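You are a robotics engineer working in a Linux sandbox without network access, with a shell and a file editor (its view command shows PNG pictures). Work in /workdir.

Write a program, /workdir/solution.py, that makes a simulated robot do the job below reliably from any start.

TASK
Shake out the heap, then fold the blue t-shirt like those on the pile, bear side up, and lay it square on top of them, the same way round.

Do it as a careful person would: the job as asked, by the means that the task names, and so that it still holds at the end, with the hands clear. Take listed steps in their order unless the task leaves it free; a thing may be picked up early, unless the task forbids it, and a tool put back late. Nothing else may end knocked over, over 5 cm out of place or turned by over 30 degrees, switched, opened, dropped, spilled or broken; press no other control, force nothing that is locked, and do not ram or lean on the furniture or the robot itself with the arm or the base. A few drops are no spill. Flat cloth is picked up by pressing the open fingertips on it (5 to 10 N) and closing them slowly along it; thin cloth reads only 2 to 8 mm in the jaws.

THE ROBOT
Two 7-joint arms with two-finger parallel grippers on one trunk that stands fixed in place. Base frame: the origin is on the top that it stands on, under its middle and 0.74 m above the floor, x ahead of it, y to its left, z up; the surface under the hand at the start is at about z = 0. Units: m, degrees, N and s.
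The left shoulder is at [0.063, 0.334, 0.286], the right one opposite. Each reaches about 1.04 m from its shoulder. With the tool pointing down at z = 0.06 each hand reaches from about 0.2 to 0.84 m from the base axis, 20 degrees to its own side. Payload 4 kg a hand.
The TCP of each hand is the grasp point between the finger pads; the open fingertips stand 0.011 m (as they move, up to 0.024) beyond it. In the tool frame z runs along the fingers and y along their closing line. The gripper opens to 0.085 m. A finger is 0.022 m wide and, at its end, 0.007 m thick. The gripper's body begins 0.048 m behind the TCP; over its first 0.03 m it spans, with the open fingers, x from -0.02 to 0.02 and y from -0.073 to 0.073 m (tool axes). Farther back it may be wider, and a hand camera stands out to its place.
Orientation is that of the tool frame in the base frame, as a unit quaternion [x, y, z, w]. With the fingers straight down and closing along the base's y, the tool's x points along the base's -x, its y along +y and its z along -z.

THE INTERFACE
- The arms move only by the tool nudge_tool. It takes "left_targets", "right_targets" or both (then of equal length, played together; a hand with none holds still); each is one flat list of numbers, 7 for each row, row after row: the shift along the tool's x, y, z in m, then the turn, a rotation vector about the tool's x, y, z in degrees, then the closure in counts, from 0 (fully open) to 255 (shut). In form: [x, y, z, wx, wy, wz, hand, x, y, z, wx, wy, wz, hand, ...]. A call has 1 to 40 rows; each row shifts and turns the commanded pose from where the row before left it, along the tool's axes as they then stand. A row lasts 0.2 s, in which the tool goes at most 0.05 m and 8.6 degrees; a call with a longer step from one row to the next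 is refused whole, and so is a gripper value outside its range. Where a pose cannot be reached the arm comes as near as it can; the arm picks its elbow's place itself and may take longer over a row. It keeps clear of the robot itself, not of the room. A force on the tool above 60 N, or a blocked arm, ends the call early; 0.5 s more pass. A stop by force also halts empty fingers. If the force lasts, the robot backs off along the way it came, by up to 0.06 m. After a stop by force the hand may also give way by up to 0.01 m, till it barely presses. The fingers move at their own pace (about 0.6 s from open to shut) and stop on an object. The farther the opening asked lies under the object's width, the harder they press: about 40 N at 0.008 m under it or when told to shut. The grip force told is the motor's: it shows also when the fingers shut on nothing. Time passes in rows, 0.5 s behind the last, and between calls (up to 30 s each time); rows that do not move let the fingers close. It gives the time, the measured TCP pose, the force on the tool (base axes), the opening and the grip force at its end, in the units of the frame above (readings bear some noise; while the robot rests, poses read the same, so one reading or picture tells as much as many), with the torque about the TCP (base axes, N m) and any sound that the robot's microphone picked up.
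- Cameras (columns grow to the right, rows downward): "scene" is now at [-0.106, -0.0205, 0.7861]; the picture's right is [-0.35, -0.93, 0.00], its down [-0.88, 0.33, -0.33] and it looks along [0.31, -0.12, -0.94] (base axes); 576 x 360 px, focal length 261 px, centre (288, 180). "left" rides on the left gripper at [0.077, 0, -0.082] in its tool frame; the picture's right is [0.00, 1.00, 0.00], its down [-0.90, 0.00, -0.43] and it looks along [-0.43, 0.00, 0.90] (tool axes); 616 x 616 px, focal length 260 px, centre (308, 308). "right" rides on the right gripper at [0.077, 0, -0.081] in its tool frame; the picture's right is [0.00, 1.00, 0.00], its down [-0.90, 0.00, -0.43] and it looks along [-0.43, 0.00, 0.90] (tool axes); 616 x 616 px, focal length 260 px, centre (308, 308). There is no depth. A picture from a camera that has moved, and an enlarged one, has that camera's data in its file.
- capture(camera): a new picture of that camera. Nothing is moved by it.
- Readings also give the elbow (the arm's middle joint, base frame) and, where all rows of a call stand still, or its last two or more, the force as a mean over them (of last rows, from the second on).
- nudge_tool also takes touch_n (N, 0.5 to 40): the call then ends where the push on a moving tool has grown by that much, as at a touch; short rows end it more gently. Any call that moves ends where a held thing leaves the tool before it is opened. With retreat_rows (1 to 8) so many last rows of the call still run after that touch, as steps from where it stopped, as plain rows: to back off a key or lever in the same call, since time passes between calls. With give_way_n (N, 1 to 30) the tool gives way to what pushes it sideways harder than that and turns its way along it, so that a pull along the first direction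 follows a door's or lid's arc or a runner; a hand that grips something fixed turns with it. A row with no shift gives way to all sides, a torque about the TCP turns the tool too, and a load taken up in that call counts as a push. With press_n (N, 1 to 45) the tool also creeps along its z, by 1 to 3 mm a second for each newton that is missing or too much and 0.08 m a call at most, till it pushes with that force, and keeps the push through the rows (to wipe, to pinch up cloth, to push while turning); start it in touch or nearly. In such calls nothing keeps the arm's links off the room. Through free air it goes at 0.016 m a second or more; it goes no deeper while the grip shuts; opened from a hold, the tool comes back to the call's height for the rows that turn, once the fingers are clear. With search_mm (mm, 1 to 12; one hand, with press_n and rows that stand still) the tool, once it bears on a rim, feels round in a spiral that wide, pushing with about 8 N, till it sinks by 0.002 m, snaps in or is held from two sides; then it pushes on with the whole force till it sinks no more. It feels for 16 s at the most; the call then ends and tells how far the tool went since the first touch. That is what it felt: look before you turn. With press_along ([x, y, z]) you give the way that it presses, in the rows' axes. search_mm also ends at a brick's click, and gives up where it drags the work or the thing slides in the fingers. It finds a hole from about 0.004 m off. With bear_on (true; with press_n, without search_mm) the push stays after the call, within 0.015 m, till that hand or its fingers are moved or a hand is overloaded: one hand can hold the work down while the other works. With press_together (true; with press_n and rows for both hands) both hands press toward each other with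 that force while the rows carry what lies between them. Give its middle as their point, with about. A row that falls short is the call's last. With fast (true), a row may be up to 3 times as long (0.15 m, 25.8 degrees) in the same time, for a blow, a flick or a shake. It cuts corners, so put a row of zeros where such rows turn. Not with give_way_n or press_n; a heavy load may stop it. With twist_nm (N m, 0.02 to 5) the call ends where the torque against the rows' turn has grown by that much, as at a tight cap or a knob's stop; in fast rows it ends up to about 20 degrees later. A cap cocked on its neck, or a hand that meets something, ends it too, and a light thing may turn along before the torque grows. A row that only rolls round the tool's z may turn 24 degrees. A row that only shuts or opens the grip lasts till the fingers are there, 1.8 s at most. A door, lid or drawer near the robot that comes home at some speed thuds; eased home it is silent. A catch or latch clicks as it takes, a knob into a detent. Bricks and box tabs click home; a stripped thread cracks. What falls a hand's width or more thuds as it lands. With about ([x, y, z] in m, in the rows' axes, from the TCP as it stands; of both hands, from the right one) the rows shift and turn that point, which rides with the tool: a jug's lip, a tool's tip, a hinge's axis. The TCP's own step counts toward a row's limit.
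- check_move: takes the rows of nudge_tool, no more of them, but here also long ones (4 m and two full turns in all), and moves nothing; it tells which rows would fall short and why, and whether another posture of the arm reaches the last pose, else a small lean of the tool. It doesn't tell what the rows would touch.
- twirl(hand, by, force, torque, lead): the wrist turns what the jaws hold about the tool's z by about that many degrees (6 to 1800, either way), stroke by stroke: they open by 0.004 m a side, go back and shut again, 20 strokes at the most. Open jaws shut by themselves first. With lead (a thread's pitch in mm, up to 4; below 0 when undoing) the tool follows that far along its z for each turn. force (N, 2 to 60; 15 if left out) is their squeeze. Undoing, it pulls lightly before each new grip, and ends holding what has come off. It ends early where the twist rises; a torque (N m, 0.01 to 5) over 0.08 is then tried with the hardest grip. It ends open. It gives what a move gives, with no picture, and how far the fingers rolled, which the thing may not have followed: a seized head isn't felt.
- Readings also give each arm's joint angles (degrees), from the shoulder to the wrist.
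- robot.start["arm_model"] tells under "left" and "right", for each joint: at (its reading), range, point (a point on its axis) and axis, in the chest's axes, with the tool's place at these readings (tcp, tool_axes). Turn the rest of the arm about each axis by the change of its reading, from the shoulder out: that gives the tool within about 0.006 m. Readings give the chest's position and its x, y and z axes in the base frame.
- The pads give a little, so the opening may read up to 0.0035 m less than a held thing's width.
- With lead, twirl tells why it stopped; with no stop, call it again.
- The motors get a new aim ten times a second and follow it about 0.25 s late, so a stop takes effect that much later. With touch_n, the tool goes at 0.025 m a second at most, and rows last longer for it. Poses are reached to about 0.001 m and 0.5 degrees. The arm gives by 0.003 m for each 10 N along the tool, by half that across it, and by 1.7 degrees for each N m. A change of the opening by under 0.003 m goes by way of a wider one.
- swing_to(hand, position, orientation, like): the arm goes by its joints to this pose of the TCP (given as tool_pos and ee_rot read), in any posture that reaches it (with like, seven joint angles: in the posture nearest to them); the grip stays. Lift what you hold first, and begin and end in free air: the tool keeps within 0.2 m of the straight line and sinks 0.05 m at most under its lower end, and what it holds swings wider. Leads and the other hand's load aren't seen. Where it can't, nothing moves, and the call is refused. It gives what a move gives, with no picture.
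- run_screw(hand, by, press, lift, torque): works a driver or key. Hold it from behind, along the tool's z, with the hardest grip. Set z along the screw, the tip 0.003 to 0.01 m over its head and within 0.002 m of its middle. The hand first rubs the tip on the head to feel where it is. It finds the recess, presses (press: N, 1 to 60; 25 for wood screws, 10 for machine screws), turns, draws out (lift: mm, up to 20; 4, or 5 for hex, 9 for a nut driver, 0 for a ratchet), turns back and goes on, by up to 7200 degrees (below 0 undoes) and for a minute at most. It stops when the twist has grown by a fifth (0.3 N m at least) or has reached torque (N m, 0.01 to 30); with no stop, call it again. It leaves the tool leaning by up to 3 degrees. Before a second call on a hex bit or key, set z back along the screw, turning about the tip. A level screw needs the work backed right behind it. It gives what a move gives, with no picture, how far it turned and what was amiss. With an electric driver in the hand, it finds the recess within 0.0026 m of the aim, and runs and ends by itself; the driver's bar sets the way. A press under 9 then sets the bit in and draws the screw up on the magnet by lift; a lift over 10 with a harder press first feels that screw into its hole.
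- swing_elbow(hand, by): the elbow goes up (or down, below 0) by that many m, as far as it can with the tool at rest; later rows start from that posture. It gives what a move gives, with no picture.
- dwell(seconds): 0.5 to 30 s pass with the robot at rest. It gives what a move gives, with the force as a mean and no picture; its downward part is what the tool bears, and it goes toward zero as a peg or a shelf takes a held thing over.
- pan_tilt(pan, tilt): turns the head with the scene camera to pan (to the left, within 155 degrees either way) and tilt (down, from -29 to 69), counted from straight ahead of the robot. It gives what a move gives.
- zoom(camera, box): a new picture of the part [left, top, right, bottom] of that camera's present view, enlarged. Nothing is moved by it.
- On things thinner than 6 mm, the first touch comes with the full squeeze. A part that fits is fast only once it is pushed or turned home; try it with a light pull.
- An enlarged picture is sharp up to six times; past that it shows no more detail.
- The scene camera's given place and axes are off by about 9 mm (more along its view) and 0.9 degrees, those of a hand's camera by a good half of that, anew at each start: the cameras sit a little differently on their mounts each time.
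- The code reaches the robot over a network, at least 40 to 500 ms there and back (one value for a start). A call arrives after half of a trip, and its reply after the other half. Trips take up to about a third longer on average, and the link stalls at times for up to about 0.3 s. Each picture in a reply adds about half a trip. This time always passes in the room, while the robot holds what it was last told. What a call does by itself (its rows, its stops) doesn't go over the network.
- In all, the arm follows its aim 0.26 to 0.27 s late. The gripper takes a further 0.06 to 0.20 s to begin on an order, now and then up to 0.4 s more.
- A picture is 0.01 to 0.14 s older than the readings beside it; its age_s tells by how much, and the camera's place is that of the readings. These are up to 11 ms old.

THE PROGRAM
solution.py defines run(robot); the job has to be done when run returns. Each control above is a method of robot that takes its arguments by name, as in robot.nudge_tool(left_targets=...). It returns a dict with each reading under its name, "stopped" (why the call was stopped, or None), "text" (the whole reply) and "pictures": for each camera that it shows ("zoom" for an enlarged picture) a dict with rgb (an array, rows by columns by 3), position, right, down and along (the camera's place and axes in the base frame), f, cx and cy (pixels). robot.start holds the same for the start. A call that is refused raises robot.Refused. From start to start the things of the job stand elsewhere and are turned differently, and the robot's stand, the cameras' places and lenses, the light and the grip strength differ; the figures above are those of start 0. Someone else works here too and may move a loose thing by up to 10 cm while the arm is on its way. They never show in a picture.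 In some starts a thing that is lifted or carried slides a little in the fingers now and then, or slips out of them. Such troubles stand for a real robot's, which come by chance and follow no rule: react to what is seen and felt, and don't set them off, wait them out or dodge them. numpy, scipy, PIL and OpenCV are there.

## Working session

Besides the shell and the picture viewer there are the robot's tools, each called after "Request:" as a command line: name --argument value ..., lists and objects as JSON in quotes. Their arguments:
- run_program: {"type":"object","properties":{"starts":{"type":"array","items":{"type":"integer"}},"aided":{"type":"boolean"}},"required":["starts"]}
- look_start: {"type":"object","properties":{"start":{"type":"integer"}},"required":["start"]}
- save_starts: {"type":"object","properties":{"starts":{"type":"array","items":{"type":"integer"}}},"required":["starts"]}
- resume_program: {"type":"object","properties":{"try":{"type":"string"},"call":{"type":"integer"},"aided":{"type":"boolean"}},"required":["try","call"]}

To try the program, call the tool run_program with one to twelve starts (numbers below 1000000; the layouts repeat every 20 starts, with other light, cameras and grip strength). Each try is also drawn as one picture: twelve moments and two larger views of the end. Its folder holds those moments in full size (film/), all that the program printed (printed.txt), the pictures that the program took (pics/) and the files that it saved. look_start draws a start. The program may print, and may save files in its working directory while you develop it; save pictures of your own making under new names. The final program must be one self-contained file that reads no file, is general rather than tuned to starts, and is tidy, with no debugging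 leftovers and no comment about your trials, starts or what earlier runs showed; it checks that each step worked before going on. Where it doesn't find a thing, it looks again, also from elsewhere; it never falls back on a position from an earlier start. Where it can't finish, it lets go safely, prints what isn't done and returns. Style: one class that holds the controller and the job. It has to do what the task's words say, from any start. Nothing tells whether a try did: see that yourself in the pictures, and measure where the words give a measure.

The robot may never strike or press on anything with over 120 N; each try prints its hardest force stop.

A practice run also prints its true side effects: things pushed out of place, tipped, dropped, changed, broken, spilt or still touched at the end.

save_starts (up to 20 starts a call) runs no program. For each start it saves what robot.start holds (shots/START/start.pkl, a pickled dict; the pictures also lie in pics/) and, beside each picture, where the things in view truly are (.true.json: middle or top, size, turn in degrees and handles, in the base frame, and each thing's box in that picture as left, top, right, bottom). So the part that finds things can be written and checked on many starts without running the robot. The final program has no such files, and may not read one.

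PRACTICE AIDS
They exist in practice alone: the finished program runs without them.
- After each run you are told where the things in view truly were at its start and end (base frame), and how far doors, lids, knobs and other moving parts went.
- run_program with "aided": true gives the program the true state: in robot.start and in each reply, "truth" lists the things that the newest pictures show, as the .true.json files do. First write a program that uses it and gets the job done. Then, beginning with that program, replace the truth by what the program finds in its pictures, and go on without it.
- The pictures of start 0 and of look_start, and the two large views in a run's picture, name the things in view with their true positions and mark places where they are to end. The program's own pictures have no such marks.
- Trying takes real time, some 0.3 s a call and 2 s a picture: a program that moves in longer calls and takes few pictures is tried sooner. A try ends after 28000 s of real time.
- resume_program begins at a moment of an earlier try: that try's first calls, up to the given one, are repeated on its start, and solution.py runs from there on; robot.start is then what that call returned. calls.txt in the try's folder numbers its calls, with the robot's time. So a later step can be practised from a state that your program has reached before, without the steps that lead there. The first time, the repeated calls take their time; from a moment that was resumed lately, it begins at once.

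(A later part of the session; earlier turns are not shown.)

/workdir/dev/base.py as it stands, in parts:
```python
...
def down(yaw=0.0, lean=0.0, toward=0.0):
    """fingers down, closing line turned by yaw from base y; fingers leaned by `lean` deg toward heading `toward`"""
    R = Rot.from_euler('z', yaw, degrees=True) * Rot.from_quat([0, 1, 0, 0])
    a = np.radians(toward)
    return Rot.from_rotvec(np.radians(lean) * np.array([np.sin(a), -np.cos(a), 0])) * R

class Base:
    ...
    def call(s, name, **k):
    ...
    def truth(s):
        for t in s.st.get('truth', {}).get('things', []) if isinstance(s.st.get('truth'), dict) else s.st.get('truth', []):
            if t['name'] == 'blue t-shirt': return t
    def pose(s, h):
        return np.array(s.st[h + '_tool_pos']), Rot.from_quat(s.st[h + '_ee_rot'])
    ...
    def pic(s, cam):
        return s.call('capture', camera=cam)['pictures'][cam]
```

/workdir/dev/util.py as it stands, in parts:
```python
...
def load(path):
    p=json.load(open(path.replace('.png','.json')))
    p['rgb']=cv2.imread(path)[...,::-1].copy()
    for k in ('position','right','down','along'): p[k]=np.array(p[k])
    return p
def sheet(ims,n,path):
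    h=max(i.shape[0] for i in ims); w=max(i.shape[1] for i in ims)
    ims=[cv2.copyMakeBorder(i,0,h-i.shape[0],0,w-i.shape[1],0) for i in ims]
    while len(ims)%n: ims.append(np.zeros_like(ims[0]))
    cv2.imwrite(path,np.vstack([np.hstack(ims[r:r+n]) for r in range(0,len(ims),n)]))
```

View /workdir/pics/a.png

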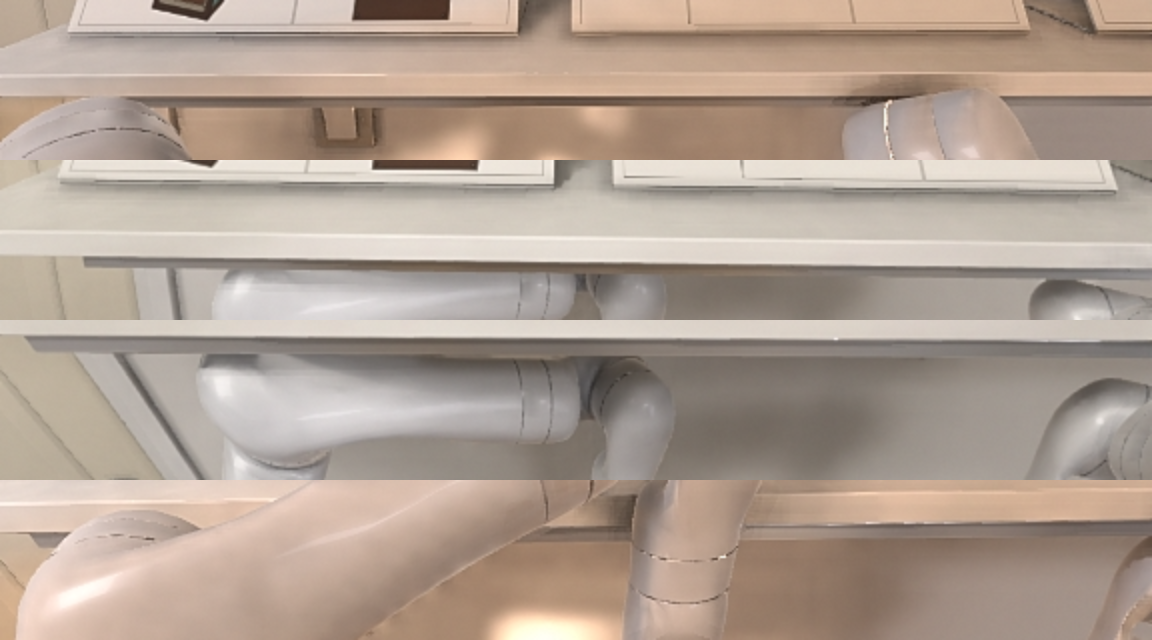

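```bash
cd /workdir/dev; cat > kin.py <<'E'
import numpy as np
from scipy.spatial.transform import Rotation as Rot
class Arm:
    def __init__(s, model, chest):
        s.q0 = np.radians(model['at']); s.lim = np.radians(model['range'])
        s.pt = np.array(model['point']) + chest; ax = np.array(model['axis']); s.ax = ax / np.linalg.norm(ax, axis=1)[:, None]
        s.tcp = np.array(model['tcp']) + chest; s.R0 = Rot.from_matrix(np.array(model['tool_axes']).T).as_matrix()
        s.K = np.array([[[0, -a[2], a[1]], [a[2], 0, -a[0]], [-a[1], a[0], 0]] for a in s.ax]); s.KK = s.K @ s.K
    def fk(s, q):
        d = q - s.q0
        E = np.eye(3) + np.sin(d)[:, None, None] * s.K + (1 - np.cos(d))[:, None, None] * s.KK
        R = np.eye(3); t = np.zeros(3); P = np.empty((7, 3)); A = np.empty((7, 3))
        for i in range(7):
            P[i] = R @ s.pt[i] + t; A[i] = R @ s.ax[i]
            R = R @ E[i]; t = P[i] - R @ s.pt[i]
        return R @ s.tcp + t, R @ s.R0, P, A
    def jac(s, q):
        p, R, P, A = s.fk(q)
        return p, R, np.vstack([np.cross(A, p - P).T, A.T]), P
    def step(s, q, p, R, it=6, W=None):
        W = np.ones(7) if W is None else W
        for _ in range(it):
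            p0, R0, J, P = s.jac(q)
            e = np.r_[p - p0, Rot.from_matrix(R @ R0.T).as_rotvec()]
            if np.abs(e).max() < 1e-4: break
            dq = W * (J.T @ np.linalg.solve((J * W) @ J.T + 1e-4 * np.eye(6), e))
            q = np.clip(q + dq / max(1, np.abs(dq).max() / 0.3), s.lim[:, 0], s.lim[:, 1])
        return q, np.abs(e).max()
E
cat > t.py <<'E'
from kin import *; from base import down; import pickle
d=pickle.load(open('../shots/2/start.pkl','rb'))
np.set_printoptions(precision=3,suppress=True,linewidth=150)
rng=np.random.default_rng(0)
for h,p in (('left',[0.35,0.12,0.15]),('right',[0.35,-0.15,0.15])):
    a=Arm(d['arm_model'][h],d['chest position'])
    print(h,a.fk(np.zeros(7)))
    for i in range(60):
        q,e=a.step(rng.uniform(a.lim[:,0],a.lim[:,1]),np.array(p),down(0).as_matrix(),60)
        el=a.fk(q)[2][3]
        if e<1e-3 and 0.4<el[2]<0.55 and abs(el[1])>0.3: print(np.degrees(q).round(),el)
for i in range(20):
    d=pickle.load(open(f'../shots/{i}/start.pkl','rb')); print(i,d['left_elbow'],d['right_elbow'])
E
python3 t.py
```

```text
left (array([0.06 , 0.329, 1.33 ]), array([[-1.,  0.,  0.],
       [-0., -1., -0.],
       [ 0., -0.,  1.]]), array([[0.06 , 0.33 , 0.158],
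       [0.06 , 0.336, 0.286],
       [0.06 , 0.342, 0.496],
       [0.06 , 0.336, 0.707],
       [0.06 , 0.329, 0.915],
       [0.06 , 0.329, 1.021],
       [0.06 , 0.329, 1.188]]), array([[ 0.,  0., -1.],
       [ 0.,  1.,  0.],
       [-0.,  0.,  1.],
       [ 0.,  1., -0.],
       [ 0.,  0.,  1.],
       [-0.,  1., -0.],
       [ 0., -0.,  1.]]))
[ -10.   73. -107.  115. -112.  -97. -109.] [0.453 0.413 0.413]
[-14.  56. -91. 115.  59.  77.  83.] [0.393 0.424 0.525]
[-13.  63. -97. 115.  62.  85.  78.] [0.419 0.426 0.484]
right (array([ 0.06 , -0.328,  1.33 ]), array([[-1.,  0., -0.],
       [-0., -1., -0.],
       [-0., -0.,  1.]]), array([[ 0.06 , -0.33 ,  0.158],
       [ 0.06 , -0.335,  0.286],
       [ 0.06 , -0.342,  0.496],
       [ 0.06 , -0.335,  0.707],
       [ 0.06 , -0.329,  0.915],
       [ 0.06 , -0.329,  1.021],
       [ 0.06 , -0.328,  1.188]]), array([[ 0.,  0.,  1.],
       [-0.,  1.,  0.],
       [ 0., -0., -1.],
       [-0.,  1., -0.],
       [ 0.,  0., -1.],
       [-0.,  1.,  0.],
       [ 0.,  0., -1.]]))
[ -19.   58.  -95.  118. -120.  -79.  -97.] [ 0.391 -0.457  0.513]
0 [0.1954, 0.222, 0.6687] [0.1155, -0.347, 0.7003]
1 [0.1421, 0.1728, 0.6707] [-0.0022, -0.5131, 0.6607]
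2 [0.3062, 0.1178, 0.5567] [0.145, -0.3234, 0.6976]
3 [0.1765, 0.1823, 0.663] [0.2102, -0.3993, 0.6721]
4 [0.1713, 0.1798, 0.6627] [-0.0558, -0.2074, 0.672]
5 [0.2126, 0.1517, 0.6331] [-0.0709, -0.2257, 0.6689]
6 [0.1823, 0.2178, 0.6719] [0.1323, -0.3594, 0.6989]
7 [0.0813, -0.048, 0.4711] [0.1213, -0.6024, 0.6019]
8 [0.1899, 0.1969, 0.6645] [0.0894, -0.1285, 0.6538]
9 [0.2184, 0.2362, 0.6633] [0.0687, -0.1404, 0.6612]
10 [0.3247, 0.1422, 0.5561] [0.0752, -0.1279, 0.6554]
11 [0.2998, 0.1191, 0.5608] [0.0291, -0.1676, 0.6725]
12 [0.3512, 0.2105, 0.5632] [0.101, -0.1112, 0.6425]
13 [0.3405, 0.2185, 0.5759] [0.039, -0.3247, 0.7072]
14 [0.2225, 0.1129, 0.6064] [0.0519, -0.4616, 0.6846]
15 [0.174, 0.1086, 0.624] [-0.0093, -0.5442, 0.6413]
16 [0.1764, 0.1798, 0.6618] [0.0732, -0.1316, 0.6577]
17 [0.1602, 0.1642, 0.6586] [0.141, -0.5887, 0.6106]
18 [0.1365, 0.1647, 0.666] [0.0338, -0.1792, 0.6747]
19 [0.3264, 0.1461, 0.5528] [0.0149, -0.4616, 0.6824]
```

```bash
cd /workdir; cat > dev/e3.py <<'E'
def run(robot):
    b = Base(robot); log=[]
    arms={h:Arm(robot.start['arm_model'][h],robot.start['chest position']) for h in ('left','right')}
    for h,p,like in (('left',[0.35,0.12,0.15],[-13,63,-97,115,62,85,78]),('right',[0.35,-0.15,0.15],[-13,63,-97,115,62,85,78])):
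        a=arms[h]
        if h=='right': like=[-13,63,-97,115,62,85,78]
        q,e=a.step(np.radians(like),np.array(p),down(0).as_matrix(),60)
        print(h,np.degrees(q).round(),e)
        try:
            o=b.call('swing_to',hand=h,position=p,orientation=[0,1,0,0],like=np.degrees(q).tolist()); print(o['text'][-300:])
        except robot.Refused as e: print(e)
    def go(k):
        rows=b.rows([k]); q0={h:b.st[h+'_joint angles'] for h in k}; P={h:b.pose(h) for h in k}
        o=b.go(k)
        for h in k: log.append((h,q0[h],P[h][0],P[h][1].as_quat(),rows[h],b.st[h+'_joint angles'],o['stopped']))
    r=b.rows([{'left':([0.35,0.0,0.05],down(0))}])
    o=robot.check_move(left_targets=[float(x) for x in np.ravel(r['left'])]); print(o)
    for h,sg in (('left',1),('right',-1)):
        for p,R in [([0.35,0.12,0.05],down(0)),([0.5,0.12,0.05],down(0)),([0.5,0.12,0.05],down(45*sg)),([0.35,0.12,0.15],down(0)),([0.35,0.05,0.15],down(0)),([0.4,0.12,0.25],down(0)),([0.45,0.12,0.35],down(0,60,-60*sg)),([0.45,0.12,0.45],down(0,90,-60*sg)),([0.35,0.12,0.15],down(0)),([0.45,0.3,0.15],down(0)),([0.35,0.12,0.15],down(0))]:
            go({h:([p[0],p[1]*sg,p[2]],R)})
    pickle.dump(log,open('log.pkl','wb'))
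E
cat dev/base.py dev/kin.py dev/e3.py > solution.py
```

```text
(no output)
```

Request:
run_program --starts '[2]' --aided true

```text
start 2: the program ran to its end; ended at 58 s after 25 calls; force stops 0; side effects: none; picture: runs/005_start2/film.png
truly, at the start (base frame, m): blue t-shirt middle [0.191, -0.187, 0.032], its own corners (two of the hem, then the upper outer ends) [[0.195, -0.266, 0.001], [0.186, -0.194, 0.001], [0.289, -0.138, 0.001], [0.114, -0.242, 0.001]], the middle of its top edge [0.213, -0.103, 0.005], 21% lying open; folded blue t-shirt middle [0.253, -0.599, 0.04], turned -69.0 degrees; folded blue t-shirt middle [0.261, -0.591, 0.019], turned -72.0 degrees; stacking board middle [0.256, -0.593, 0.005], turned -71.0 degrees
truly, at the end (base frame, m): blue t-shirt middle [0.191, -0.187, 0.032], its own corners (two of the hem, then the upper outer ends) [[0.195, -0.266, 0.001], [0.186, -0.194, 0.001], [0.289, -0.138, 0.001], [0.114, -0.242, 0.001]], the middle of its top edge [0.213, -0.103, 0.005], 21% lying open; guest towel middle [0.447, 0.349, 0.023], its own corners [[0.572, 0.378, 0.001], [0.459, 0.39, 0.004], [0.301, 0.406, 0.003], [0.434, 0.306, 0.017]], 18% lying open
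0 stop=None pics=[] l [0.351, 0.0473, 0.1504] w 0.0849 F [0.1, -1.1, -0.5] q [-1, 62, -91, 106, 62, 84, 76] 
[8] nudge_tool real 0.5 t=26.3 stop=None pics=[] l [0.4, 0.1228, 0.2489] w 0.0849 F [0.2, 0.4, 0.0] q [-16, 57, -102, 98, 55, 95, 92] 
[9] nudge_tool real 0.9 t=28.6 stop=None pics=[] l [0.4499, 0.1186, 0.3523] w 0.0849 F [-1.0, -0.4, 0.2] q [-48, 76, -130, 126, 84, 59, 86] 
[10] nudge_tool real 0.6 t=30.0 stop=None pics=[] l [0.4489, 0.1199, 0.4489] w 0.0849 F [-0.1, -0.3, -0.2] q [-48, 91, -135, 135, 110, 47, 75] 
[11] nudge_tool real 1.4 t=33.1 stop=None pics=[] l [0.3512, 0.1172, 0.1485] w 0.0849 F [-0.3, -0.4, 0.1] q [-13, 60, -94, 115, 61, 81, 80] 
[12] nudge_tool real 0.8 t=34.9 stop=None pics=[] l [0.4485, 0.3023, 0.1509] w 0.0849 F [0.8, 0.9, 0.8] q [-42, 68, -99, 109, 66, 90, 111] 
[13] nudge_tool real 0.7 t=36.6 stop=None pics=[] l [0.3527, 0.119, 0.1532] w 0.0849 F [0.8, 0.0, -0.5] q [-13, 60, -94, 114, 60, 82, 80] 
[14] nudge_tool real 0.9 t=38.7 stop=None pics=[] r [0.3526, -0.1221, 0.0499] w 0.0851 F [0.4, 0.1, -0.1] q [-10, 70, -84, 121, 76, 75, 72] 
[15] nudge_tool real 0.8 t=40.9 stop=None pics=[] r [0.4997, -0.119, 0.0496] w 0.0851 F [-0.7, 0.2, 0.6] q [-12, 75, -82, 96, 75, 81, 99] 
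[16] nudge_tool real 0.8 t=42.8 stop=None pics=[] r [0.4987, -0.1185, 0.0509] w 0.0851 F [0.3, -0.2, 0.9] q [-12, 71, -77, 96, 72, 76, 55] 
[17] nudge_tool real 1.0 t=44.8 stop=None pics=[] r [0.3501, -0.1221, 0.1496] w 0.0851 F [0.3, -0.1, -0.6] q [-14, 62, -96, 115, 62, 83, 79] 
[18] nudge_tool real 0.5 t=46.0 stop=None pics=[] r [0.3495, -0.049, 0.1485] w 0.0851 F [0.2, -0.3, -0.6] q [-1, 62, -91, 107, 63, 84, 76] 
[19] nudge_tool real 0.6 t=47.5 stop=None pics=[] r [0.4017, -0.1203, 0.2506] w 0.0851 F [-0.7, 0.3, 0.9] q [-15, 57, -102, 97, 55, 96, 92] 
[20] nudge_tool real 0.9 t=49.8 stop=None pics=[] r [0.4477, -0.1201, 0.3505] w 0.0851 F [0.4, -0.4, -0.3] q [-48, 77, -130, 127, 84, 59, 86] 
[21] nudge_tool real 0.8 t=51.2 stop=None pics=[] r [0.4501, -0.1192, 0.4496] w 0.0851 F [-1.0, 0.9, -0.1] q [-47, 91, -136, 135, 110, 47, 76] 
[22] nudge_tool real 1.2 t=54.3 stop=None pics=[] r [0.3513, -0.118, 0.15] w 0.0851 F [0.2, -0.4, -0.2] q [-13, 61, -95, 114, 61, 82, 80] 
[23] nudge_tool real 0.7 t=56.1 stop=None pics=[] r [0.4484, -0.3008, 0.151] w 0.0851 F [0.7, 0.3, -0.2] q [-42, 68, -99, 109, 66, 91, 110] 
[24] nudge_tool real 1.0 t=58.0 stop=None pics=[] r [0.351, -0.1181, 0.1485] w 0.0851 F [0.4, -0.8, -0.1] q [-13, 61, -94, 115, 62, 82, 79]
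```

```bash
cd /workdir; cut -c1-420 runs/005*/printed.txt
```

```text
left [-13.  63. -97. 115.  63.  85.  78.] 3.007855974251905e-05
[1] swing_to real 2.0 t=5.0 stop=None pics=[] l [0.3502, 0.1202, 0.15] w 0.0849 F [0.0, -1.0, -0.3] q [-13, 61, -95, 115, 61, 82, 79] r [0.4005, -0.4822, 0.3053] w 0.0851 F [-0.9, 0.5, 0.0] q [10, 11, 42, 97, -8, 75, -147] 
0.02, 0.01]
right_gripper_width: 0.0851
right_finger_force: 0.1
right_joint angles: [9.9, 10.8, 41.5, 97.2, -7.5, 74.8, -146.9]
right_elbow: [0.145, -0.3234, 0.6976]
chest position: [0.0002, 0.0002, 0.2858]
chest axes: [[1.0, 0.0, 0.0], [0.0, 1.0, 0.0], [0.0, 0.0, 1.0]]
head pan, tilt: [-18.9, 65.6]
right [-18.  63. -99. 118.  62.  85.  80.] 2.4286252140737208e-06
[2] swing_to real 4.8 t=17.2 stop=None pics=[] l [0.3503, 0.1201, 0.15] w 0.0849 F [-0.1, -0.1, 0.7] q [-13, 61, -95, 115, 61, 82, 79] r [0.3499, -0.1501, 0.1501] w 0.0851 F [0.0, -0.1, -0.3] q [-18, 61, -97, 118, 61, 83, 81] 
4, 0.01]
right_gripper_width: 0.0851
right_finger_force: 0.1
right_joint angles: [-18.5, 61.1, -96.9, 117.5, 61.0, 82.6, 81.0]
right_elbow: [0.4045, -0.4569, 0.4961]
chest position: [0.0002, 0.0002, 0.2858]
chest axes: [[1.0, 0.0, 0.0], [0.0, 1.0, 0.0], [0.0, 0.0, 1.0]]
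head pan, tilt: [-18.9, 65.6]
{'stopped': None, 'text': 'every row is in reach', 'every row is in reach': '', 'truth': [{'name': 'blue t-shirt', 'centre': [0.191, -0.187, 0.032], 'corners': [[0.091, -0.258, 0.004], [0.14, -0.288, 0.004], [0.308, -0.139, 0.008], [0.235, -0.089, 0.002]], 'top_z': 0.111, 'own_corners': [[0.195, -0.266, 0.001], [0.186, -0.194, 0.001], [0.289, -0.138, 0.001], [0.114, -0.242, 0.001]], 'lies_open': 0.21, 'neck': [0.213,
[3] nudge_tool real 0.5 t=18.7 stop=None pics=[] l [0.3505, 0.1194, 0.0494] w 0.0849 F [-0.3, 0.2, -0.8] q [-10, 69, -83, 121, 75, 74, 73] 
[4] nudge_tool real 0.6 t=20.2 stop=None pics=[] l [0.4989, 0.1207, 0.0511] w 0.0849 F [-0.1, -0.1, 0.7] q [-12, 74, -82, 95, 75, 81, 99] 
[5] nudge_tool real 0.7 t=22.1 stop=None pics=[] l [0.5007, 0.1195, 0.0498] w 0.0849 F [1.1, 0.6, -0.2] q [-12, 71, -77, 96, 72, 76, 55] 
[6] nudge_tool real 0.8 t=23.9 stop=None pics=[] l [0.349, 0.1227, 0.1488] w 0.0849 F [0.9, 0.5, -0.2] q [-14, 62, -96, 116, 62, 83, 79] 
[7] nudge_tool real 0.6 t=25.0 stop=None pics=[] l [0.351, 0.0473, 0.1504] w 0.0849 F [0.1, -1.1, -0.5] q [-1, 62, -91, 106, 62, 84, 76] 
[8] nudge_tool real 0.5 t=26.3 stop=None pics=[] l [0.4, 0.1228, 0.2489] w 0.0849 F [0.2, 0.4, 0.0] q [-16, 57, -102, 98, 55, 95, 92] 
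[9] nudge_tool real 0.9 t=28.6 stop=None pics=[] l [0.4499, 0.1186, 0.3523] w 0.0849 F [-1.0, -0.4, 0.2] q [-48, 76, -130, 126, 84, 59, 86] 
[10] nudge_tool real 0.6 t=30.0 stop=None pics=[] l [0.4489, 0.1199, 0.4489] w 0.0849 F [-0.1, -0.3, -0.2] q [-48, 91, -135, 135, 110, 47, 75] 
[11] nudge_tool real 1.4 t=33.1 stop=None pics=[] l [0.3512, 0.1172, 0.1485] w 0.0849 F [-0.3, -0.4, 0.1] q [-13, 60, -94, 115, 61, 81, 80] 
[12] nudge_tool real 0.8 t=34.9 stop=None pics=[] l [0.4485, 0.3023, 0.1509] w 0.0849 F [0.8, 0.9, 0.8] q [-42, 68, -99, 109, 66, 90, 111] 
[13] nudge_tool real 0.7 t=36.6 stop=None pics=[] l [0.3527, 0.119, 0.1532] w 0.0849 F [0.8, 0.0, -0.5] q [-13, 60, -94, 114, 60, 82, 80] 
[14] nudge_tool real 0.9 t=38.7 stop=None pics=[] r [0.3526, -0.1221, 0.0499] w 0.0851 F [0.4, 0.1, -0.1] q [-10, 70, -84, 121, 76, 75, 72] 
[15] nudge_tool real 0.8 t=40.9 stop=None pics=[] r [0.4997, -0.119, 0.0496] w 0.0851 F [-0.7, 0.2, 0.6] q [-12, 75, -82, 96, 75, 81, 99] 
[16] nudge_tool real 0.8 t=42.8 stop=None pics=[] r [0.4987, -0.1185, 0.0509] w 0.0851 F [0.3, -0.2, 0.9] q [-12, 71, -77, 96, 72, 76, 55] 
[17] nudge_tool real 1.0 t=44.8 stop=None pics=[] r [0.3501, -0.1221, 0.1496] w 0.0851 F [0.3, -0.1, -0.6] q [-14, 62, -96, 115, 62, 83, 79] 
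[18] nudge_tool real 0.5 t=46.0 stop=None pics=[] r [0.3495, -0.049, 0.1485] w 0.0851 F [0.2, -0.3, -0.6] q [-1, 62, -91, 107, 63, 84, 76] 
[19] nudge_tool real 0.6 t=47.5 stop=None pics=[] r [0.4017, -0.1203, 0.2506] w 0.0851 F [-0.7, 0.3, 0.9] q [-15, 57, -102, 97, 55, 96, 92] 
[20] nudge_tool real 0.9 t=49.8 stop=None pics=[] r [0.4477, -0.1201, 0.3505] w 0.0851 F [0.4, -0.4, -0.3] q [-48, 77, -130, 127, 84, 59, 86] 
[21] nudge_tool real 0.8 t=51.2 stop=None pics=[] r [0.4501, -0.1192, 0.4496] w 0.0851 F [-1.0, 0.9, -0.1] q [-47, 91, -136, 135, 110, 47, 76] 
[22] nudge_tool real 1.2 t=54.3 stop=None pics=[] r [0.3513, -0.118, 0.15] w 0.0851 F [0.2, -0.4, -0.2] q [-13, 61, -95, 114, 61, 82, 80] 
[23] nudge_tool real 0.7 t=56.1 stop=None pics=[] r [0.4484, -0.3008, 0.151] w 0.0851 F [0.7, 0.3, -0.2] q [-42, 68, -99, 109, 66, 91, 110] 
[24] nudge_tool real 1.0 t=58.0 stop=None pics=[] r [0.351, -0.1181, 0.1485] w 0.0851 F [0.4, -0.8, -0.1] q [-13, 61, -94, 115, 62, 82, 79] 
```

```bash
cd /workdir/dev; cat > t.py <<'E'
from kin import *; from base import down; import pickle
d=pickle.load(open('../shots/2/start.pkl','rb'))
np.set_printoptions(precision=1,suppress=True,linewidth=150)
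log=pickle.load(open('../runs/005_start2/log.pkl','rb'))
for h,q0,p,R,rows,q1,st in log[:11]:
    a=Arm(d['arm_model'][h],d['chest position']); q=np.radians(q0); R=Rot.from_quat(R)
    e0=(a.fk(q)[0]-p)*1000
    for r in rows:
        p=p+R.apply(r[:3]); R=R*Rot.from_rotvec(np.radians(r[3:6]))
        q,e=a.step(q,p,R.as_matrix())
    print(h,np.degrees(q)-q1,e0,(a.fk(q)[2][3]*100))
E
python3 t.py
```

```text
left [ 0.1  0.1 -0.2  0.  -0.1  0.4 -0.5] [ 0.7  0.5 -0.3] [44.4 40.9 43.9]
left [-0.1 -0.3  0.5  0.3  0.1 -1.  -0. ] [0.3 0.  0.1] [45.1 42.7 40.8]
left [-0.2  0.3 -0.4 -0.2 -0.2  0.3  0.5] [ 0.   0.4 -0.2] [44.5 42.2 42.9]
left [ 0.7 -0.5  0.7 -0.9 -0.6  0.   0.2] [-0.   0.9  0. ] [41.3 42.6 49.4]
left [-0.5 -0.1 -0.3  0.7  0.1 -0.3 -0.1] [0.2 0.1 0. ] [42.7 35.3 49. ]
left [ 1.  -0.4  0.7 -0.7 -0.2  0.3 -0. ] [ 0.3  0.3 -0.4] [39.2 43.2 52.5]
left [-0.6  0.3  0.5  0.5  0.2 -1.   0.3] [0.3 0.3 0.4] [32.  64.5 39. ]
left [-0.2 -0.3  0.3 -0.2  0.2 -0.5 -0.6] [0.9 0.7 0.2] [32.9 65.4 28.6]
left [-0.4 -1.4  0.9  0.2 -1.  -1.   0.7] [ 0.1  0.4 -0.3] [40.5 42.6 50.8]
left [ 0.7 -0.   0.3 -0.3  0.   0.1 -0.4] [0.1 0.  0.3] [34.3 59.5 45.1]
left [-0.5  0.5 -0.4  1.1  0.5 -0.7 -0.3] [ 0.6  0.4 -0.2] [40.9 42.6 50.1]
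```

```bash
cd /workdir; cat > dev/x.py <<'E'
class X(Base):
    def home(b):
        for h,p in (('left',[0.35,0.12,0.15]),('right',[0.35,-0.15,0.15])):
            b.call('swing_to',hand=h,position=p,orientation=[0,1,0,0],like=[-13,63,-97,115,62,85,78])
    def pinch(b, tg, op=130):
        b.go({h:([p[0],p[1],0.10],R,op) for h,(p,R) in tg.items()},{h:([p[0],p[1],0.032],) for h,(p,R) in tg.items()})
        b.go(dict({h:() for h in tg},n=4),dict({h:(None,None,255) for h in tg},n=6),dict({h:() for h in tg},n=1),press_n=7)
    def look(b):
        b.pic('scene'); t=b.truth(); print('   ',t and {k:t[k] for k in ('own_corners','neck','lies_open')}); return t
    def shake(b,hands,d,n=3):
        k={}
        for h in hands:
            v=b.pose(h)[1].inv().apply(d); g=b.grip[h]
            k[h+'_targets']=[float(x) for _ in range(n) for r in ([*v,0,0,0,g],[0,0,0,0,0,0,g],[*-v,0,0,0,g],[0,0,0,0,0,0,g]) for x in r]
        b.call('nudge_tool',fast=True,**k)
E
cat > dev/e4.py <<'E'
def run(robot):
    b = X(robot); print(time.ctime())
    b.home()
    b.call('pan_tilt',pan=0,tilt=58)
    b.go({'right':([0.5,-0.5,0.2],)})
    t=b.look()
    c=np.array(t['own_corners'][2])
    b.pinch({'left':(c+[0.0,0,0],down(-70))})
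    b.pic('left')
    b.go({'left':([0.33,-0.1,0.2],)},{'left':([0.42,0.0,0.52],down(-90,80,-60))})
    b.look()
    b.shake(['left'],[0,0,-0.1],2)
    b.look()
    b.go({'left':([0.45,0.1,0.25],down(-90,40,-60))},{'left':([0.45,0.25,0.08],down(-90,30,-60))})
    b.look(); b.call('zoom',camera='scene',box=[170,80,410,230])
    b.go({'left':(None,None,100)},{'left':([0.45,0.25,0.2],)})
    b.call('dwell',seconds=1);b.call('dwell',seconds=1);b.call('dwell',seconds=1)
    print(time.ctime())
E
cat dev/base.py dev/kin.py dev/x.py dev/e4.py > solution.py
```

```text
(no output)
```

Request:
run_program --starts '[2,22,42,62]' --aided true

```text
start 2: the program ran to its end; ended at 57 s after 19 calls; force stops 0; side effects: none; picture: runs/006_start2/film.png
truly, at the start (base frame, m): blue t-shirt middle [0.191, -0.187, 0.032], its own corners (two of the hem, then the upper outer ends) [[0.195, -0.266, 0.001], [0.186, -0.194, 0.001], [0.289, -0.138, 0.001], [0.114, -0.242, 0.001]], the middle of its top edge [0.213, -0.103, 0.005], 21% lying open; folded blue t-shirt middle [0.253, -0.599, 0.04], turned -69.0 degrees; folded blue t-shirt middle [0.261, -0.591, 0.019], turned -72.0 degrees; stacking board middle [0.256, -0.593, 0.005], turned -71.0 degrees
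truly, at the end (base frame, m): blue t-shirt middle [0.437, 0.079, 0.026], its own corners (two of the hem, then the upper outer ends) [[0.391, -0.008, 0.002], [0.449, 0.001, 0.036], [0.465, 0.26, 0.016], [0.453, -0.068, 0.001]], the middle of its top edge [0.395, 0.1, 0.013], 24% lying open; guest towel middle [0.447, 0.349, 0.023], its own corners [[0.572, 0.378, 0.001], [0.459, 0.39, 0.004], [0.301, 0.406, 0.003], [0.434, 0.306, 0.017]], 18% lying open; folded blue t-shirt middle [0.253, -0.599, 0.04], turned -69.0 degrees; folded blue t-shirt middle [0.261, -0.591, 0.019], turned -72.0 degrees; stacking board middle [0.256, -0.593, 0.005], turned -71.0 degrees
 {'own_corners': [[0.195, -0.266, 0.001], [0.186, -0.194, 0.001], [0.289, -0.138, 0.001], [0.114, -0.242, 0.001]], 'neck': [0.213, -0.103, 0.005], 'lies_open': 0.21}
[6] nudge_tool real 2.6 t=25.0 stop=None pics=[] l [0.2876, -0.1391, 0.0328] w 0.0419 F [0.7, -0.1, -0.4] q [29, 80, -85, 89, 80, 85, 134] 
[7] nudge_tool real 42.1 t=34.3 stop=None pics=[] l [0.2868, -0.1401, 0.0266] w 0.0067 F [-0.8, -0.3, 8.0] q [29, 80, -84, 89, 80, 84, 134] 
[8] capture real 2.0 t=34.3 stop=None pics=['left'] 
[9] nudge_tool real 19.2 t=39.3 stop=None pics=[] l [0.4193, -0.0026, 0.5163] w 0.0032 F [0.8, -0.2, -1.5] q [-24, 69, -140, 123, 108, 68, 153] 
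[10] capture real 1.2 t=39.3 stop=None pics=['scene'] 
    {'own_corners': [[0.407, 0.027, 0.031], [0.439, -0.043, 0.184], [0.436, -0.023, 0.504], [0.447, -0.074, 0.059]], 'neck': [0.362, -0.011, 0.292], 'lies_open': 0.11}
[11] nudge_tool real 11.8 t=42.8 stop=None pics=[] l [0.4229, -0.0035, 0.5165] w 0.0032 F [0.3, 0.4, 0.1] q [-25, 70, -140, 122, 108, 67, 153] 
[12] capture real 0.9 t=42.8 stop=None pics=['scene'] 
    {'own_corners': [[0.398, 0.0, 0.03], [0.448, -0.051, 0.184], [0.44, -0.023, 0.505], [0.447, -0.072, 0.057]], 'neck': [0.373, 0.003, 0.292], 'lies_open': 0.1}
[13] nudge_tool real 22.7 t=49.8 stop=None pics=[] l [0.4471, 0.2488, 0.0822] w 0.0032 F [0.4, 0.8, -0.1] q [-39, 38, -40, 130, 148, -8, 130] 
[14] capture real 1.4 t=49.8 stop=None pics=['scene'] 
    {'own_corners': [[0.391, -0.008, 0.002], [0.449, 0.002, 0.037], [0.455, 0.244, 0.055], [0.453, -0.068, 0.001]], 'neck': [0.396, 0.1, 0.013], 'lies_open': 0.23}
[15] zoom real 1.5 t=49.8 stop=None pics=['zoom'] 
[16] nudge_tool real 6.2 t=52.1 stop=None pics=[] l [0.4509, 0.2507, 0.1993] w 0.0516 F [0.6, -0.1, -0.7] q [-41, 18, -38, 122, 150, -34, 119] 
[17] dwell real 1.2 t=53.8 stop=None pics=[] l [0.4513, 0.2507, 0.1989] w 0.0516 F [0.2, -0.8, -0.5] q [-41, 18, -38, 122, 150, -34, 119] r [0.5001, -0.4993, 0.2003] w 0.0851 F [0.7, 0.3, 0.2] q [-60, 68, -100, 89, 67, 100, 147] 
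[18] dwell real 0.5 t=55.5 stop=None pics=[] l [0.4513, 0.2507, 0.1989] w 0.0516 F [0.6, 0.8, 0.8] q [-41, 18, -38, 122, 150, -34, 119] r [0.5001, -0.4993, 0.2003] w 0.0851 F [-0.5, 0.6, -0.4] q [-60, 68, -100, 89, 67, 100, 147] 
[19] dwell real 0.9 t=57.2 stop=None pics=[] l [0.4513, 0.2507, 0.1989] w 0.0516 F [0.4, 0.2, 0.1] q [-41, 18, -38, 122, 150, -34, 119] r [0.5001, -0.4993, 0.2004] w 0.0851 F [0.5, -0.6, 0.3] q [-60, 68, -100, 89, 67, 100, 147] 
Tue Dec 22 12:58:53 2026

start 22: the program ran to its end; ended at 47 s after 19 calls; force stops 0; side effects: none; picture: runs/006_start22/film.png
truly, at the start (base frame, m): blue t-shirt middle [0.191, -0.187, 0.032], its own corners (two of the hem, then the upper outer ends) [[0.196, -0.266, 0.001], [0.186, -0.194, 0.001], [0.289, -0.137, 0.001], [0.114, -0.242, 0.001]], the middle of its top edge [0.213, -0.103, 0.005], 21% lying open; folded blue t-shirt middle [0.253, -0.599, 0.04], turned -69.0 degrees; folded blue t-shirt middle [0.261, -0.59, 0.019], turned -72.0 degrees; stacking board middle [0.256, -0.593, 0.005], turned -71.0 degrees
truly, at the end (base frame, m): blue t-shirt middle [0.448, 0.07, 0.024], its own corners (two of the hem, then the upper outer ends) [[0.399, 0.001, 0.002], [0.45, 0.01, 0.035], [0.486, 0.237, 0.016], [0.444, -0.072, 0.001]], the middle of its top edge [0.421, 0.095, 0.005], 28% lying open; guest towel middle [0.447, 0.349, 0.023], its own corners [[0.572, 0.378, 0.001], [0.459, 0.391, 0.004], [0.301, 0.406, 0.003], [0.434, 0.307, 0.017]], 18% lying open; folded blue t-shirt middle [0.253, -0.599, 0.04], turned -69.0 degrees; folded blue t-shirt middle [0.261, -0.59, 0.019], turned -72.0 degrees; stacking board middle [0.256, -0.593, 0.005], turned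 -71.0 degrees
ne pics=['scene'] 
    {'own_corners': [[0.196, -0.266, 0.001], [0.186, -0.194, 0.001], [0.289, -0.137, 0.001], [0.114, -0.242, 0.001]], 'neck': [0.213, -0.103, 0.005], 'lies_open': 0.21}
[6] nudge_tool real 2.5 t=20.8 stop=None pics=[] l [0.2869, -0.1376, 0.0322] w 0.0424 F [-1.0, 0.3, 0.3] q [28, 80, -85, 89, 80, 85, 134] 
[7] nudge_tool real 17.0 t=25.0 stop=None pics=[] l [0.2868, -0.138, 0.0283] w 0.0024 F [-1.4, 0.0, 7.3] q [28, 80, -84, 89, 80, 84, 134] 
[8] capture real 2.1 t=25.0 stop=None pics=['left'] 
[9] nudge_tool real 16.3 t=29.4 stop=None pics=[] l [0.4197, 0.001, 0.5169] w 0.0024 F [-0.5, 0.5, -0.4] q [-24, 70, -141, 123, 108, 68, 152] 
[10] capture real 1.2 t=29.4 stop=None pics=['scene'] 
    {'own_corners': [[0.425, 0.034, 0.021], [0.401, -0.028, 0.174], [0.441, -0.027, 0.512], [0.409, -0.087, 0.049]], 'neck': [0.377, 0.019, 0.281], 'lies_open': 0.12}
[11] nudge_tool real 9.8 t=32.6 stop=None pics=[] l [0.4172, 0.0007, 0.516] w 0.0024 F [-0.2, -0.3, 0.2] q [-25, 69, -140, 123, 108, 68, 152] 
[12] capture real 1.2 t=32.6 stop=None pics=['scene'] 
    {'own_corners': [[0.41, 0.0, 0.021], [0.431, -0.05, 0.174], [0.439, -0.026, 0.512], [0.449, -0.069, 0.044]], 'neck': [0.37, 0.002, 0.276], 'lies_open': 0.1}
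[13] nudge_tool real 21.6 t=38.9 stop=None pics=[] l [0.4513, 0.2465, 0.0795] w 0.0018 F [-0.5, -0.4, -0.5] q [-38, 38, -40, 129, 150, -8, 127] 
[14] capture real 2.2 t=38.9 stop=None pics=['scene'] 
    {'own_corners': [[0.399, 0.001, 0.002], [0.45, 0.01, 0.035], [0.469, 0.229, 0.052], [0.444, -0.072, 0.001]], 'neck': [0.421, 0.096, 0.005], 'lies_open': 0.26}
[15] zoom real 2.5 t=38.9 stop=None pics=['zoom'] 
[16] nudge_tool real 7.0 t=41.5 stop=None pics=[] l [0.4488, 0.251, 0.1998] w 0.0521 F [-0.2, -0.3, -0.1] q [-40, 17, -37, 122, 150, -35, 119] 
[17] dwell real 0.7 t=43.2 stop=None pics=[] l [0.4488, 0.251, 0.1998] w 0.0521 F [0.4, -0.4, -0.5] q [-40, 18, -37, 122, 150, -35, 120] r [0.5001, -0.499, 0.2] w 0.085 F [-0.8, 0.4, -0.9] q [-60, 68, -100, 89, 67, 99, 147] 
[18] dwell real 0.7 t=45.0 stop=None pics=[] l [0.4488, 0.251, 0.1998] w 0.0521 F [-0.2, 0.1, -0.5] q [-40, 18, -37, 122, 150, -35, 120] r [0.5001, -0.499, 0.2] w 0.085 F [-0.9, 0.3, -0.2] q [-60, 68, -100, 89, 67, 99, 147] 
[19] dwell real 1.0 t=46.7 stop=None pics=[] l [0.4488, 0.251, 0.1999] w 0.0521 F [-0.3, -0.9, -0.6] q [-40, 18, -37, 122, 150, -35, 120] r [0.5001, -0.499, 0.2] w 0.085 F [0.4, 0.1, 0.4] q [-60, 68, -100, 89, 67, 99, 147] 
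Tue Dec 22 12:58:23 2026

start 42: the program ran to its end; ended at 50 s after 19 calls; force stops 0; side effects: none; picture: runs/006_start42/film.png
truly, at the start (base frame, m): blue t-shirt middle [0.191, -0.187, 0.032], its own corners (two of the hem, then the upper outer ends) [[0.195, -0.266, 0.001], [0.186, -0.194, 0.001], [0.289, -0.138, 0.001], [0.114, -0.242, 0.001]], the middle of its top edge [0.213, -0.103, 0.005], 21% lying open; folded blue t-shirt middle [0.253, -0.599, 0.04], turned -69.0 degrees; folded blue t-shirt middle [0.261, -0.591, 0.019], turned -72.0 degrees; stacking board middle [0.256, -0.593, 0.005], turned -71.0 degrees
truly, at the end (base frame, m): blue t-shirt middle [0.453, 0.082, 0.027], its own corners (two of the hem, then the upper outer ends) [[0.38, -0.004, 0.002], [0.45, 0.073, 0.02], [0.451, 0.264, 0.019], [0.459, -0.077, 0.001]], the middle of its top edge [0.42, 0.117, 0.031], 24% lying open; guest towel middle [0.447, 0.349, 0.023], its own corners [[0.572, 0.378, 0.001], [0.459, 0.39, 0.004], [0.301, 0.406, 0.003], [0.434, 0.306, 0.017]], 18% lying open; folded blue t-shirt middle [0.253, -0.599, 0.04], turned -69.0 degrees; folded blue t-shirt middle [0.261, -0.591, 0.019], turned -72.0 degrees; stacking board middle [0.256, -0.593, 0.005], turned -71.0 degrees
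   {'own_corners': [[0.195, -0.266, 0.001], [0.186, -0.194, 0.001], [0.289, -0.138, 0.001], [0.114, -0.242, 0.001]], 'neck': [0.213, -0.103, 0.005], 'lies_open': 0.21}
[6] nudge_tool real 2.8 t=24.1 stop=None pics=[] l [0.2888, -0.1365, 0.0325] w 0.0424 F [-0.1, -0.1, 0.1] q [28, 80, -85, 89, 80, 85, 134] 
[7] nudge_tool real 17.1 t=28.2 stop=None pics=[] l [0.2883, -0.1371, 0.0278] w 0.0024 F [-1.0, -0.5, 7.8] q [28, 80, -84, 89, 80, 84, 134] 
[8] capture real 1.4 t=28.2 stop=None pics=['left'] 
[9] nudge_tool real 17.1 t=32.9 stop=None pics=[] l [0.4181, -0.0032, 0.5171] w 0.0024 F [1.4, -0.7, 0.1] q [-24, 70, -141, 123, 108, 68, 152] 
[10] capture real 0.8 t=32.9 stop=None pics=['scene'] 
    {'own_corners': [[0.418, 0.036, 0.027], [0.472, -0.017, 0.181], [0.437, -0.028, 0.514], [0.398, -0.055, 0.052]], 'neck': [0.395, 0.041, 0.285], 'lies_open': 0.11}
[11] nudge_tool real 10.7 t=36.2 stop=None pics=[] l [0.4181, -0.0018, 0.5134] w 0.0024 F [0.2, 1.2, -1.6] q [-24, 70, -140, 123, 108, 68, 152] 
[12] capture real 0.7 t=36.2 stop=None pics=['scene'] 
    {'own_corners': [[0.386, -0.008, 0.023], [0.455, 0.019, 0.179], [0.438, -0.026, 0.511], [0.444, -0.074, 0.046]], 'neck': [0.356, -0.015, 0.277], 'lies_open': 0.1}
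[13] nudge_tool real 24.1 t=42.8 stop=None pics=[] l [0.4509, 0.2485, 0.0853] w 0.0024 F [-0.2, -0.7, 0.1] q [-39, 38, -40, 129, 150, -9, 127] 
[14] capture real 1.1 t=42.8 stop=None pics=['scene'] 
    {'own_corners': [[0.38, -0.004, 0.002], [0.45, 0.073, 0.02], [0.466, 0.236, 0.065], [0.459, -0.077, 0.001]], 'neck': [0.42, 0.117, 0.03], 'lies_open': 0.22}
[15] zoom real 1.0 t=42.8 stop=None pics=['zoom'] 
[16] nudge_tool real 7.7 t=45.5 stop=None pics=[] l [0.4506, 0.2505, 0.1993] w 0.0518 F [0.3, -0.3, -0.3] q [-41, 18, -38, 122, 150, -34, 119] 
[17] dwell real 0.7 t=47.1 stop=None pics=[] l [0.4507, 0.2506, 0.1994] w 0.0518 F [1.1, -0.4, 0.1] q [-41, 18, -38, 122, 150, -34, 119] r [0.501, -0.5003, 0.1981] w 0.0852 F [0.0, 0.2, -0.7] q [-60, 68, -100, 89, 68, 99, 147] 
[18] dwell real 0.5 t=48.6 stop=None pics=[] l [0.4507, 0.2506, 0.1994] w 0.0518 F [-0.3, 0.3, -0.3] q [-41, 18, -38, 122, 150, -34, 119] r [0.501, -0.5003, 0.1981] w 0.0852 F [0.0, 0.1, 0.3] q [-60, 68, -100, 89, 68, 99, 147] 
[19] dwell real 0.9 t=50.2 stop=None pics=[] l [0.4507, 0.2506, 0.1994] w 0.0518 F [0.3, -0.6, -0.5] q [-41, 18, -38, 122, 150, -34, 119] r [0.501, -0.5003, 0.1981] w 0.0852 F [-0.3, 0.5, 0.2] q [-60, 68, -100, 89, 68, 99, 147] 
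Tue Dec 22 12:58:25 2026

start 62: the program ran to its end; ended at 49 s after 19 calls; force stops 0; side effects: none; picture: runs/006_start62/film.png
truly, at the start (base frame, m): blue t-shirt middle [0.191, -0.187, 0.032], its own corners (two of the hem, then the upper outer ends) [[0.196, -0.266, 0.001], [0.186, -0.194, 0.001], [0.289, -0.137, 0.001], [0.114, -0.242, 0.001]], the middle of its top edge [0.213, -0.103, 0.005], 21% lying open; folded blue t-shirt middle [0.253, -0.599, 0.04], turned -69.0 degrees; folded blue t-shirt middle [0.261, -0.59, 0.019], turned -72.0 degrees; stacking board middle [0.256, -0.593, 0.005], turned -71.0 degrees
truly, at the end (base frame, m): blue t-shirt middle [0.442, 0.094, 0.019], its own corners (two of the hem, then the upper outer ends) [[0.427, 0.038, 0.002], [0.42, 0.047, 0.009], [0.479, 0.258, 0.011], [0.447, -0.066, 0.001]], the middle of its top edge [0.369, 0.136, 0.002], 29% lying open; guest towel middle [0.447, 0.349, 0.023], its own corners [[0.572, 0.378, 0.001], [0.459, 0.391, 0.004], [0.301, 0.406, 0.003], [0.434, 0.307, 0.017]], 18% lying open; folded blue t-shirt middle [0.253, -0.599, 0.04], turned -69.0 degrees; folded blue t-shirt middle [0.261, -0.59, 0.019], turned -72.0 degrees; stacking board middle [0.256, -0.593, 0.005], turned -71.0 degrees
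] 
    {'own_corners': [[0.196, -0.266, 0.001], [0.186, -0.194, 0.001], [0.289, -0.137, 0.001], [0.114, -0.242, 0.001]], 'neck': [0.213, -0.103, 0.005], 'lies_open': 0.21}
[6] nudge_tool real 3.5 t=21.8 stop=None pics=[] l [0.2879, -0.1378, 0.029] w 0.0419 F [-0.7, 0.3, 0.0] q [29, 81, -84, 88, 80, 85, 134] 
[7] nudge_tool real 17.6 t=25.8 stop=None pics=[] l [0.2877, -0.1383, 0.0272] w 0.0037 F [0.3, -0.5, 6.4] q [29, 81, -84, 89, 80, 84, 134] 
[8] capture real 2.3 t=25.8 stop=None pics=['left'] 
[9] nudge_tool real 18.9 t=30.5 stop=None pics=[] l [0.4193, 0.0026, 0.517] w 0.0032 F [-0.1, 0.0, -1.5] q [-24, 70, -141, 123, 108, 68, 153] 
[10] capture real 1.3 t=30.5 stop=None pics=['scene'] 
    {'own_corners': [[0.487, -0.003, 0.03], [0.407, -0.031, 0.182], [0.435, -0.016, 0.504], [0.384, -0.041, 0.065]], 'neck': [0.408, 0.042, 0.307], 'lies_open': 0.09}
[11] nudge_tool real 10.6 t=33.8 stop=None pics=[] l [0.4193, -0.0013, 0.5179] w 0.0032 F [0.5, 0.4, -0.1] q [-24, 70, -140, 123, 108, 68, 152] 
[12] capture real 1.3 t=33.8 stop=None pics=['scene'] 
    {'own_corners': [[0.436, 0.032, 0.031], [0.414, -0.058, 0.184], [0.436, -0.019, 0.505], [0.444, -0.071, 0.064]], 'neck': [0.365, -0.02, 0.3], 'lies_open': 0.09}
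[13] nudge_tool real 24.3 t=40.3 stop=None pics=[] l [0.4493, 0.2466, 0.0774] w 0.0032 F [0.5, -0.3, -0.3] q [-39, 39, -41, 130, 150, -7, 128] 
[14] capture real 2.2 t=40.3 stop=None pics=['scene'] 
    {'own_corners': [[0.427, 0.038, 0.002], [0.42, 0.047, 0.009], [0.456, 0.244, 0.051], [0.447, -0.066, 0.001]], 'neck': [0.369, 0.136, 0.002], 'lies_open': 0.27}
[15] zoom real 2.4 t=40.3 stop=None pics=['zoom'] 
[16] nudge_tool real 6.4 t=43.4 stop=None pics=[] l [0.4516, 0.2535, 0.202] w 0.0523 F [0.1, 0.8, 0.9] q [-40, 18, -37, 121, 150, -36, 119] 
[17] dwell real 0.6 t=45.1 stop=None pics=[] l [0.4518, 0.2532, 0.2016] w 0.0523 F [-0.2, -0.4, -0.3] q [-40, 18, -37, 121, 150, -36, 119] r [0.5037, -0.496, 0.1997] w 0.0853 F [0.3, -0.2, 0.3] q [-59, 67, -100, 89, 67, 99, 147] 
[18] dwell real 0.7 t=46.9 stop=None pics=[] l [0.4518, 0.2532, 0.2016] w 0.0523 F [0.2, 0.7, 0.0] q [-40, 18, -37, 121, 150, -36, 119] r [0.5037, -0.496, 0.1997] w 0.0853 F [0.5, 0.2, 0.3] q [-59, 67, -100, 89, 67, 99, 147] 
[19] dwell real 1.0 t=48.7 stop=None pics=[] l [0.4518, 0.2532, 0.2016] w 0.0523 F [-0.5, -0.6, -0.3] q [-40, 18, -37, 121, 150, -36, 119] r [0.5037, -0.496, 0.1997] w 0.0853 F [-0.9, 0.3, -0.1] q [-59, 67, -100, 89, 67, 99, 147] 
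Tue Dec 22 12:58:31 2026
```

```bash
cd /workdir; grep Dec runs/006*/printed.txt
```

```text
runs/006_start2/printed.txt:Tue Dec 22 12:56:50 2026
runs/006_start2/printed.txt:Tue Dec 22 12:58:53 2026
runs/006_start22/printed.txt:Tue Dec 22 12:56:49 2026
runs/006_start22/printed.txt:Tue Dec 22 12:58:23 2026
runs/006_start42/printed.txt:Tue Dec 22 12:56:49 2026
runs/006_start42/printed.txt:Tue Dec 22 12:58:25 2026
runs/006_start62/printed.txt:Tue Dec 22 12:56:50 2026
runs/006_start62/printed.txt:Tue Dec 22 12:58:31 2026
```

```bash
cd /workdir/dev; python3 -c "
from util import *
import glob
fs=sorted(glob.glob('../runs/006_start22/pics/*.png'))[3:]
fs=[fs[1],fs[3],fs[4]]+sorted(glob.glob('../runs/006_start*2/pics/*zoom.png'))[1:]
sheet([cv2.imread(f)[-480:-120] if 'left' in f else cv2.imread(f) for f in fs],3,'../pics/a.png')
"
```

```text
(no output)
```

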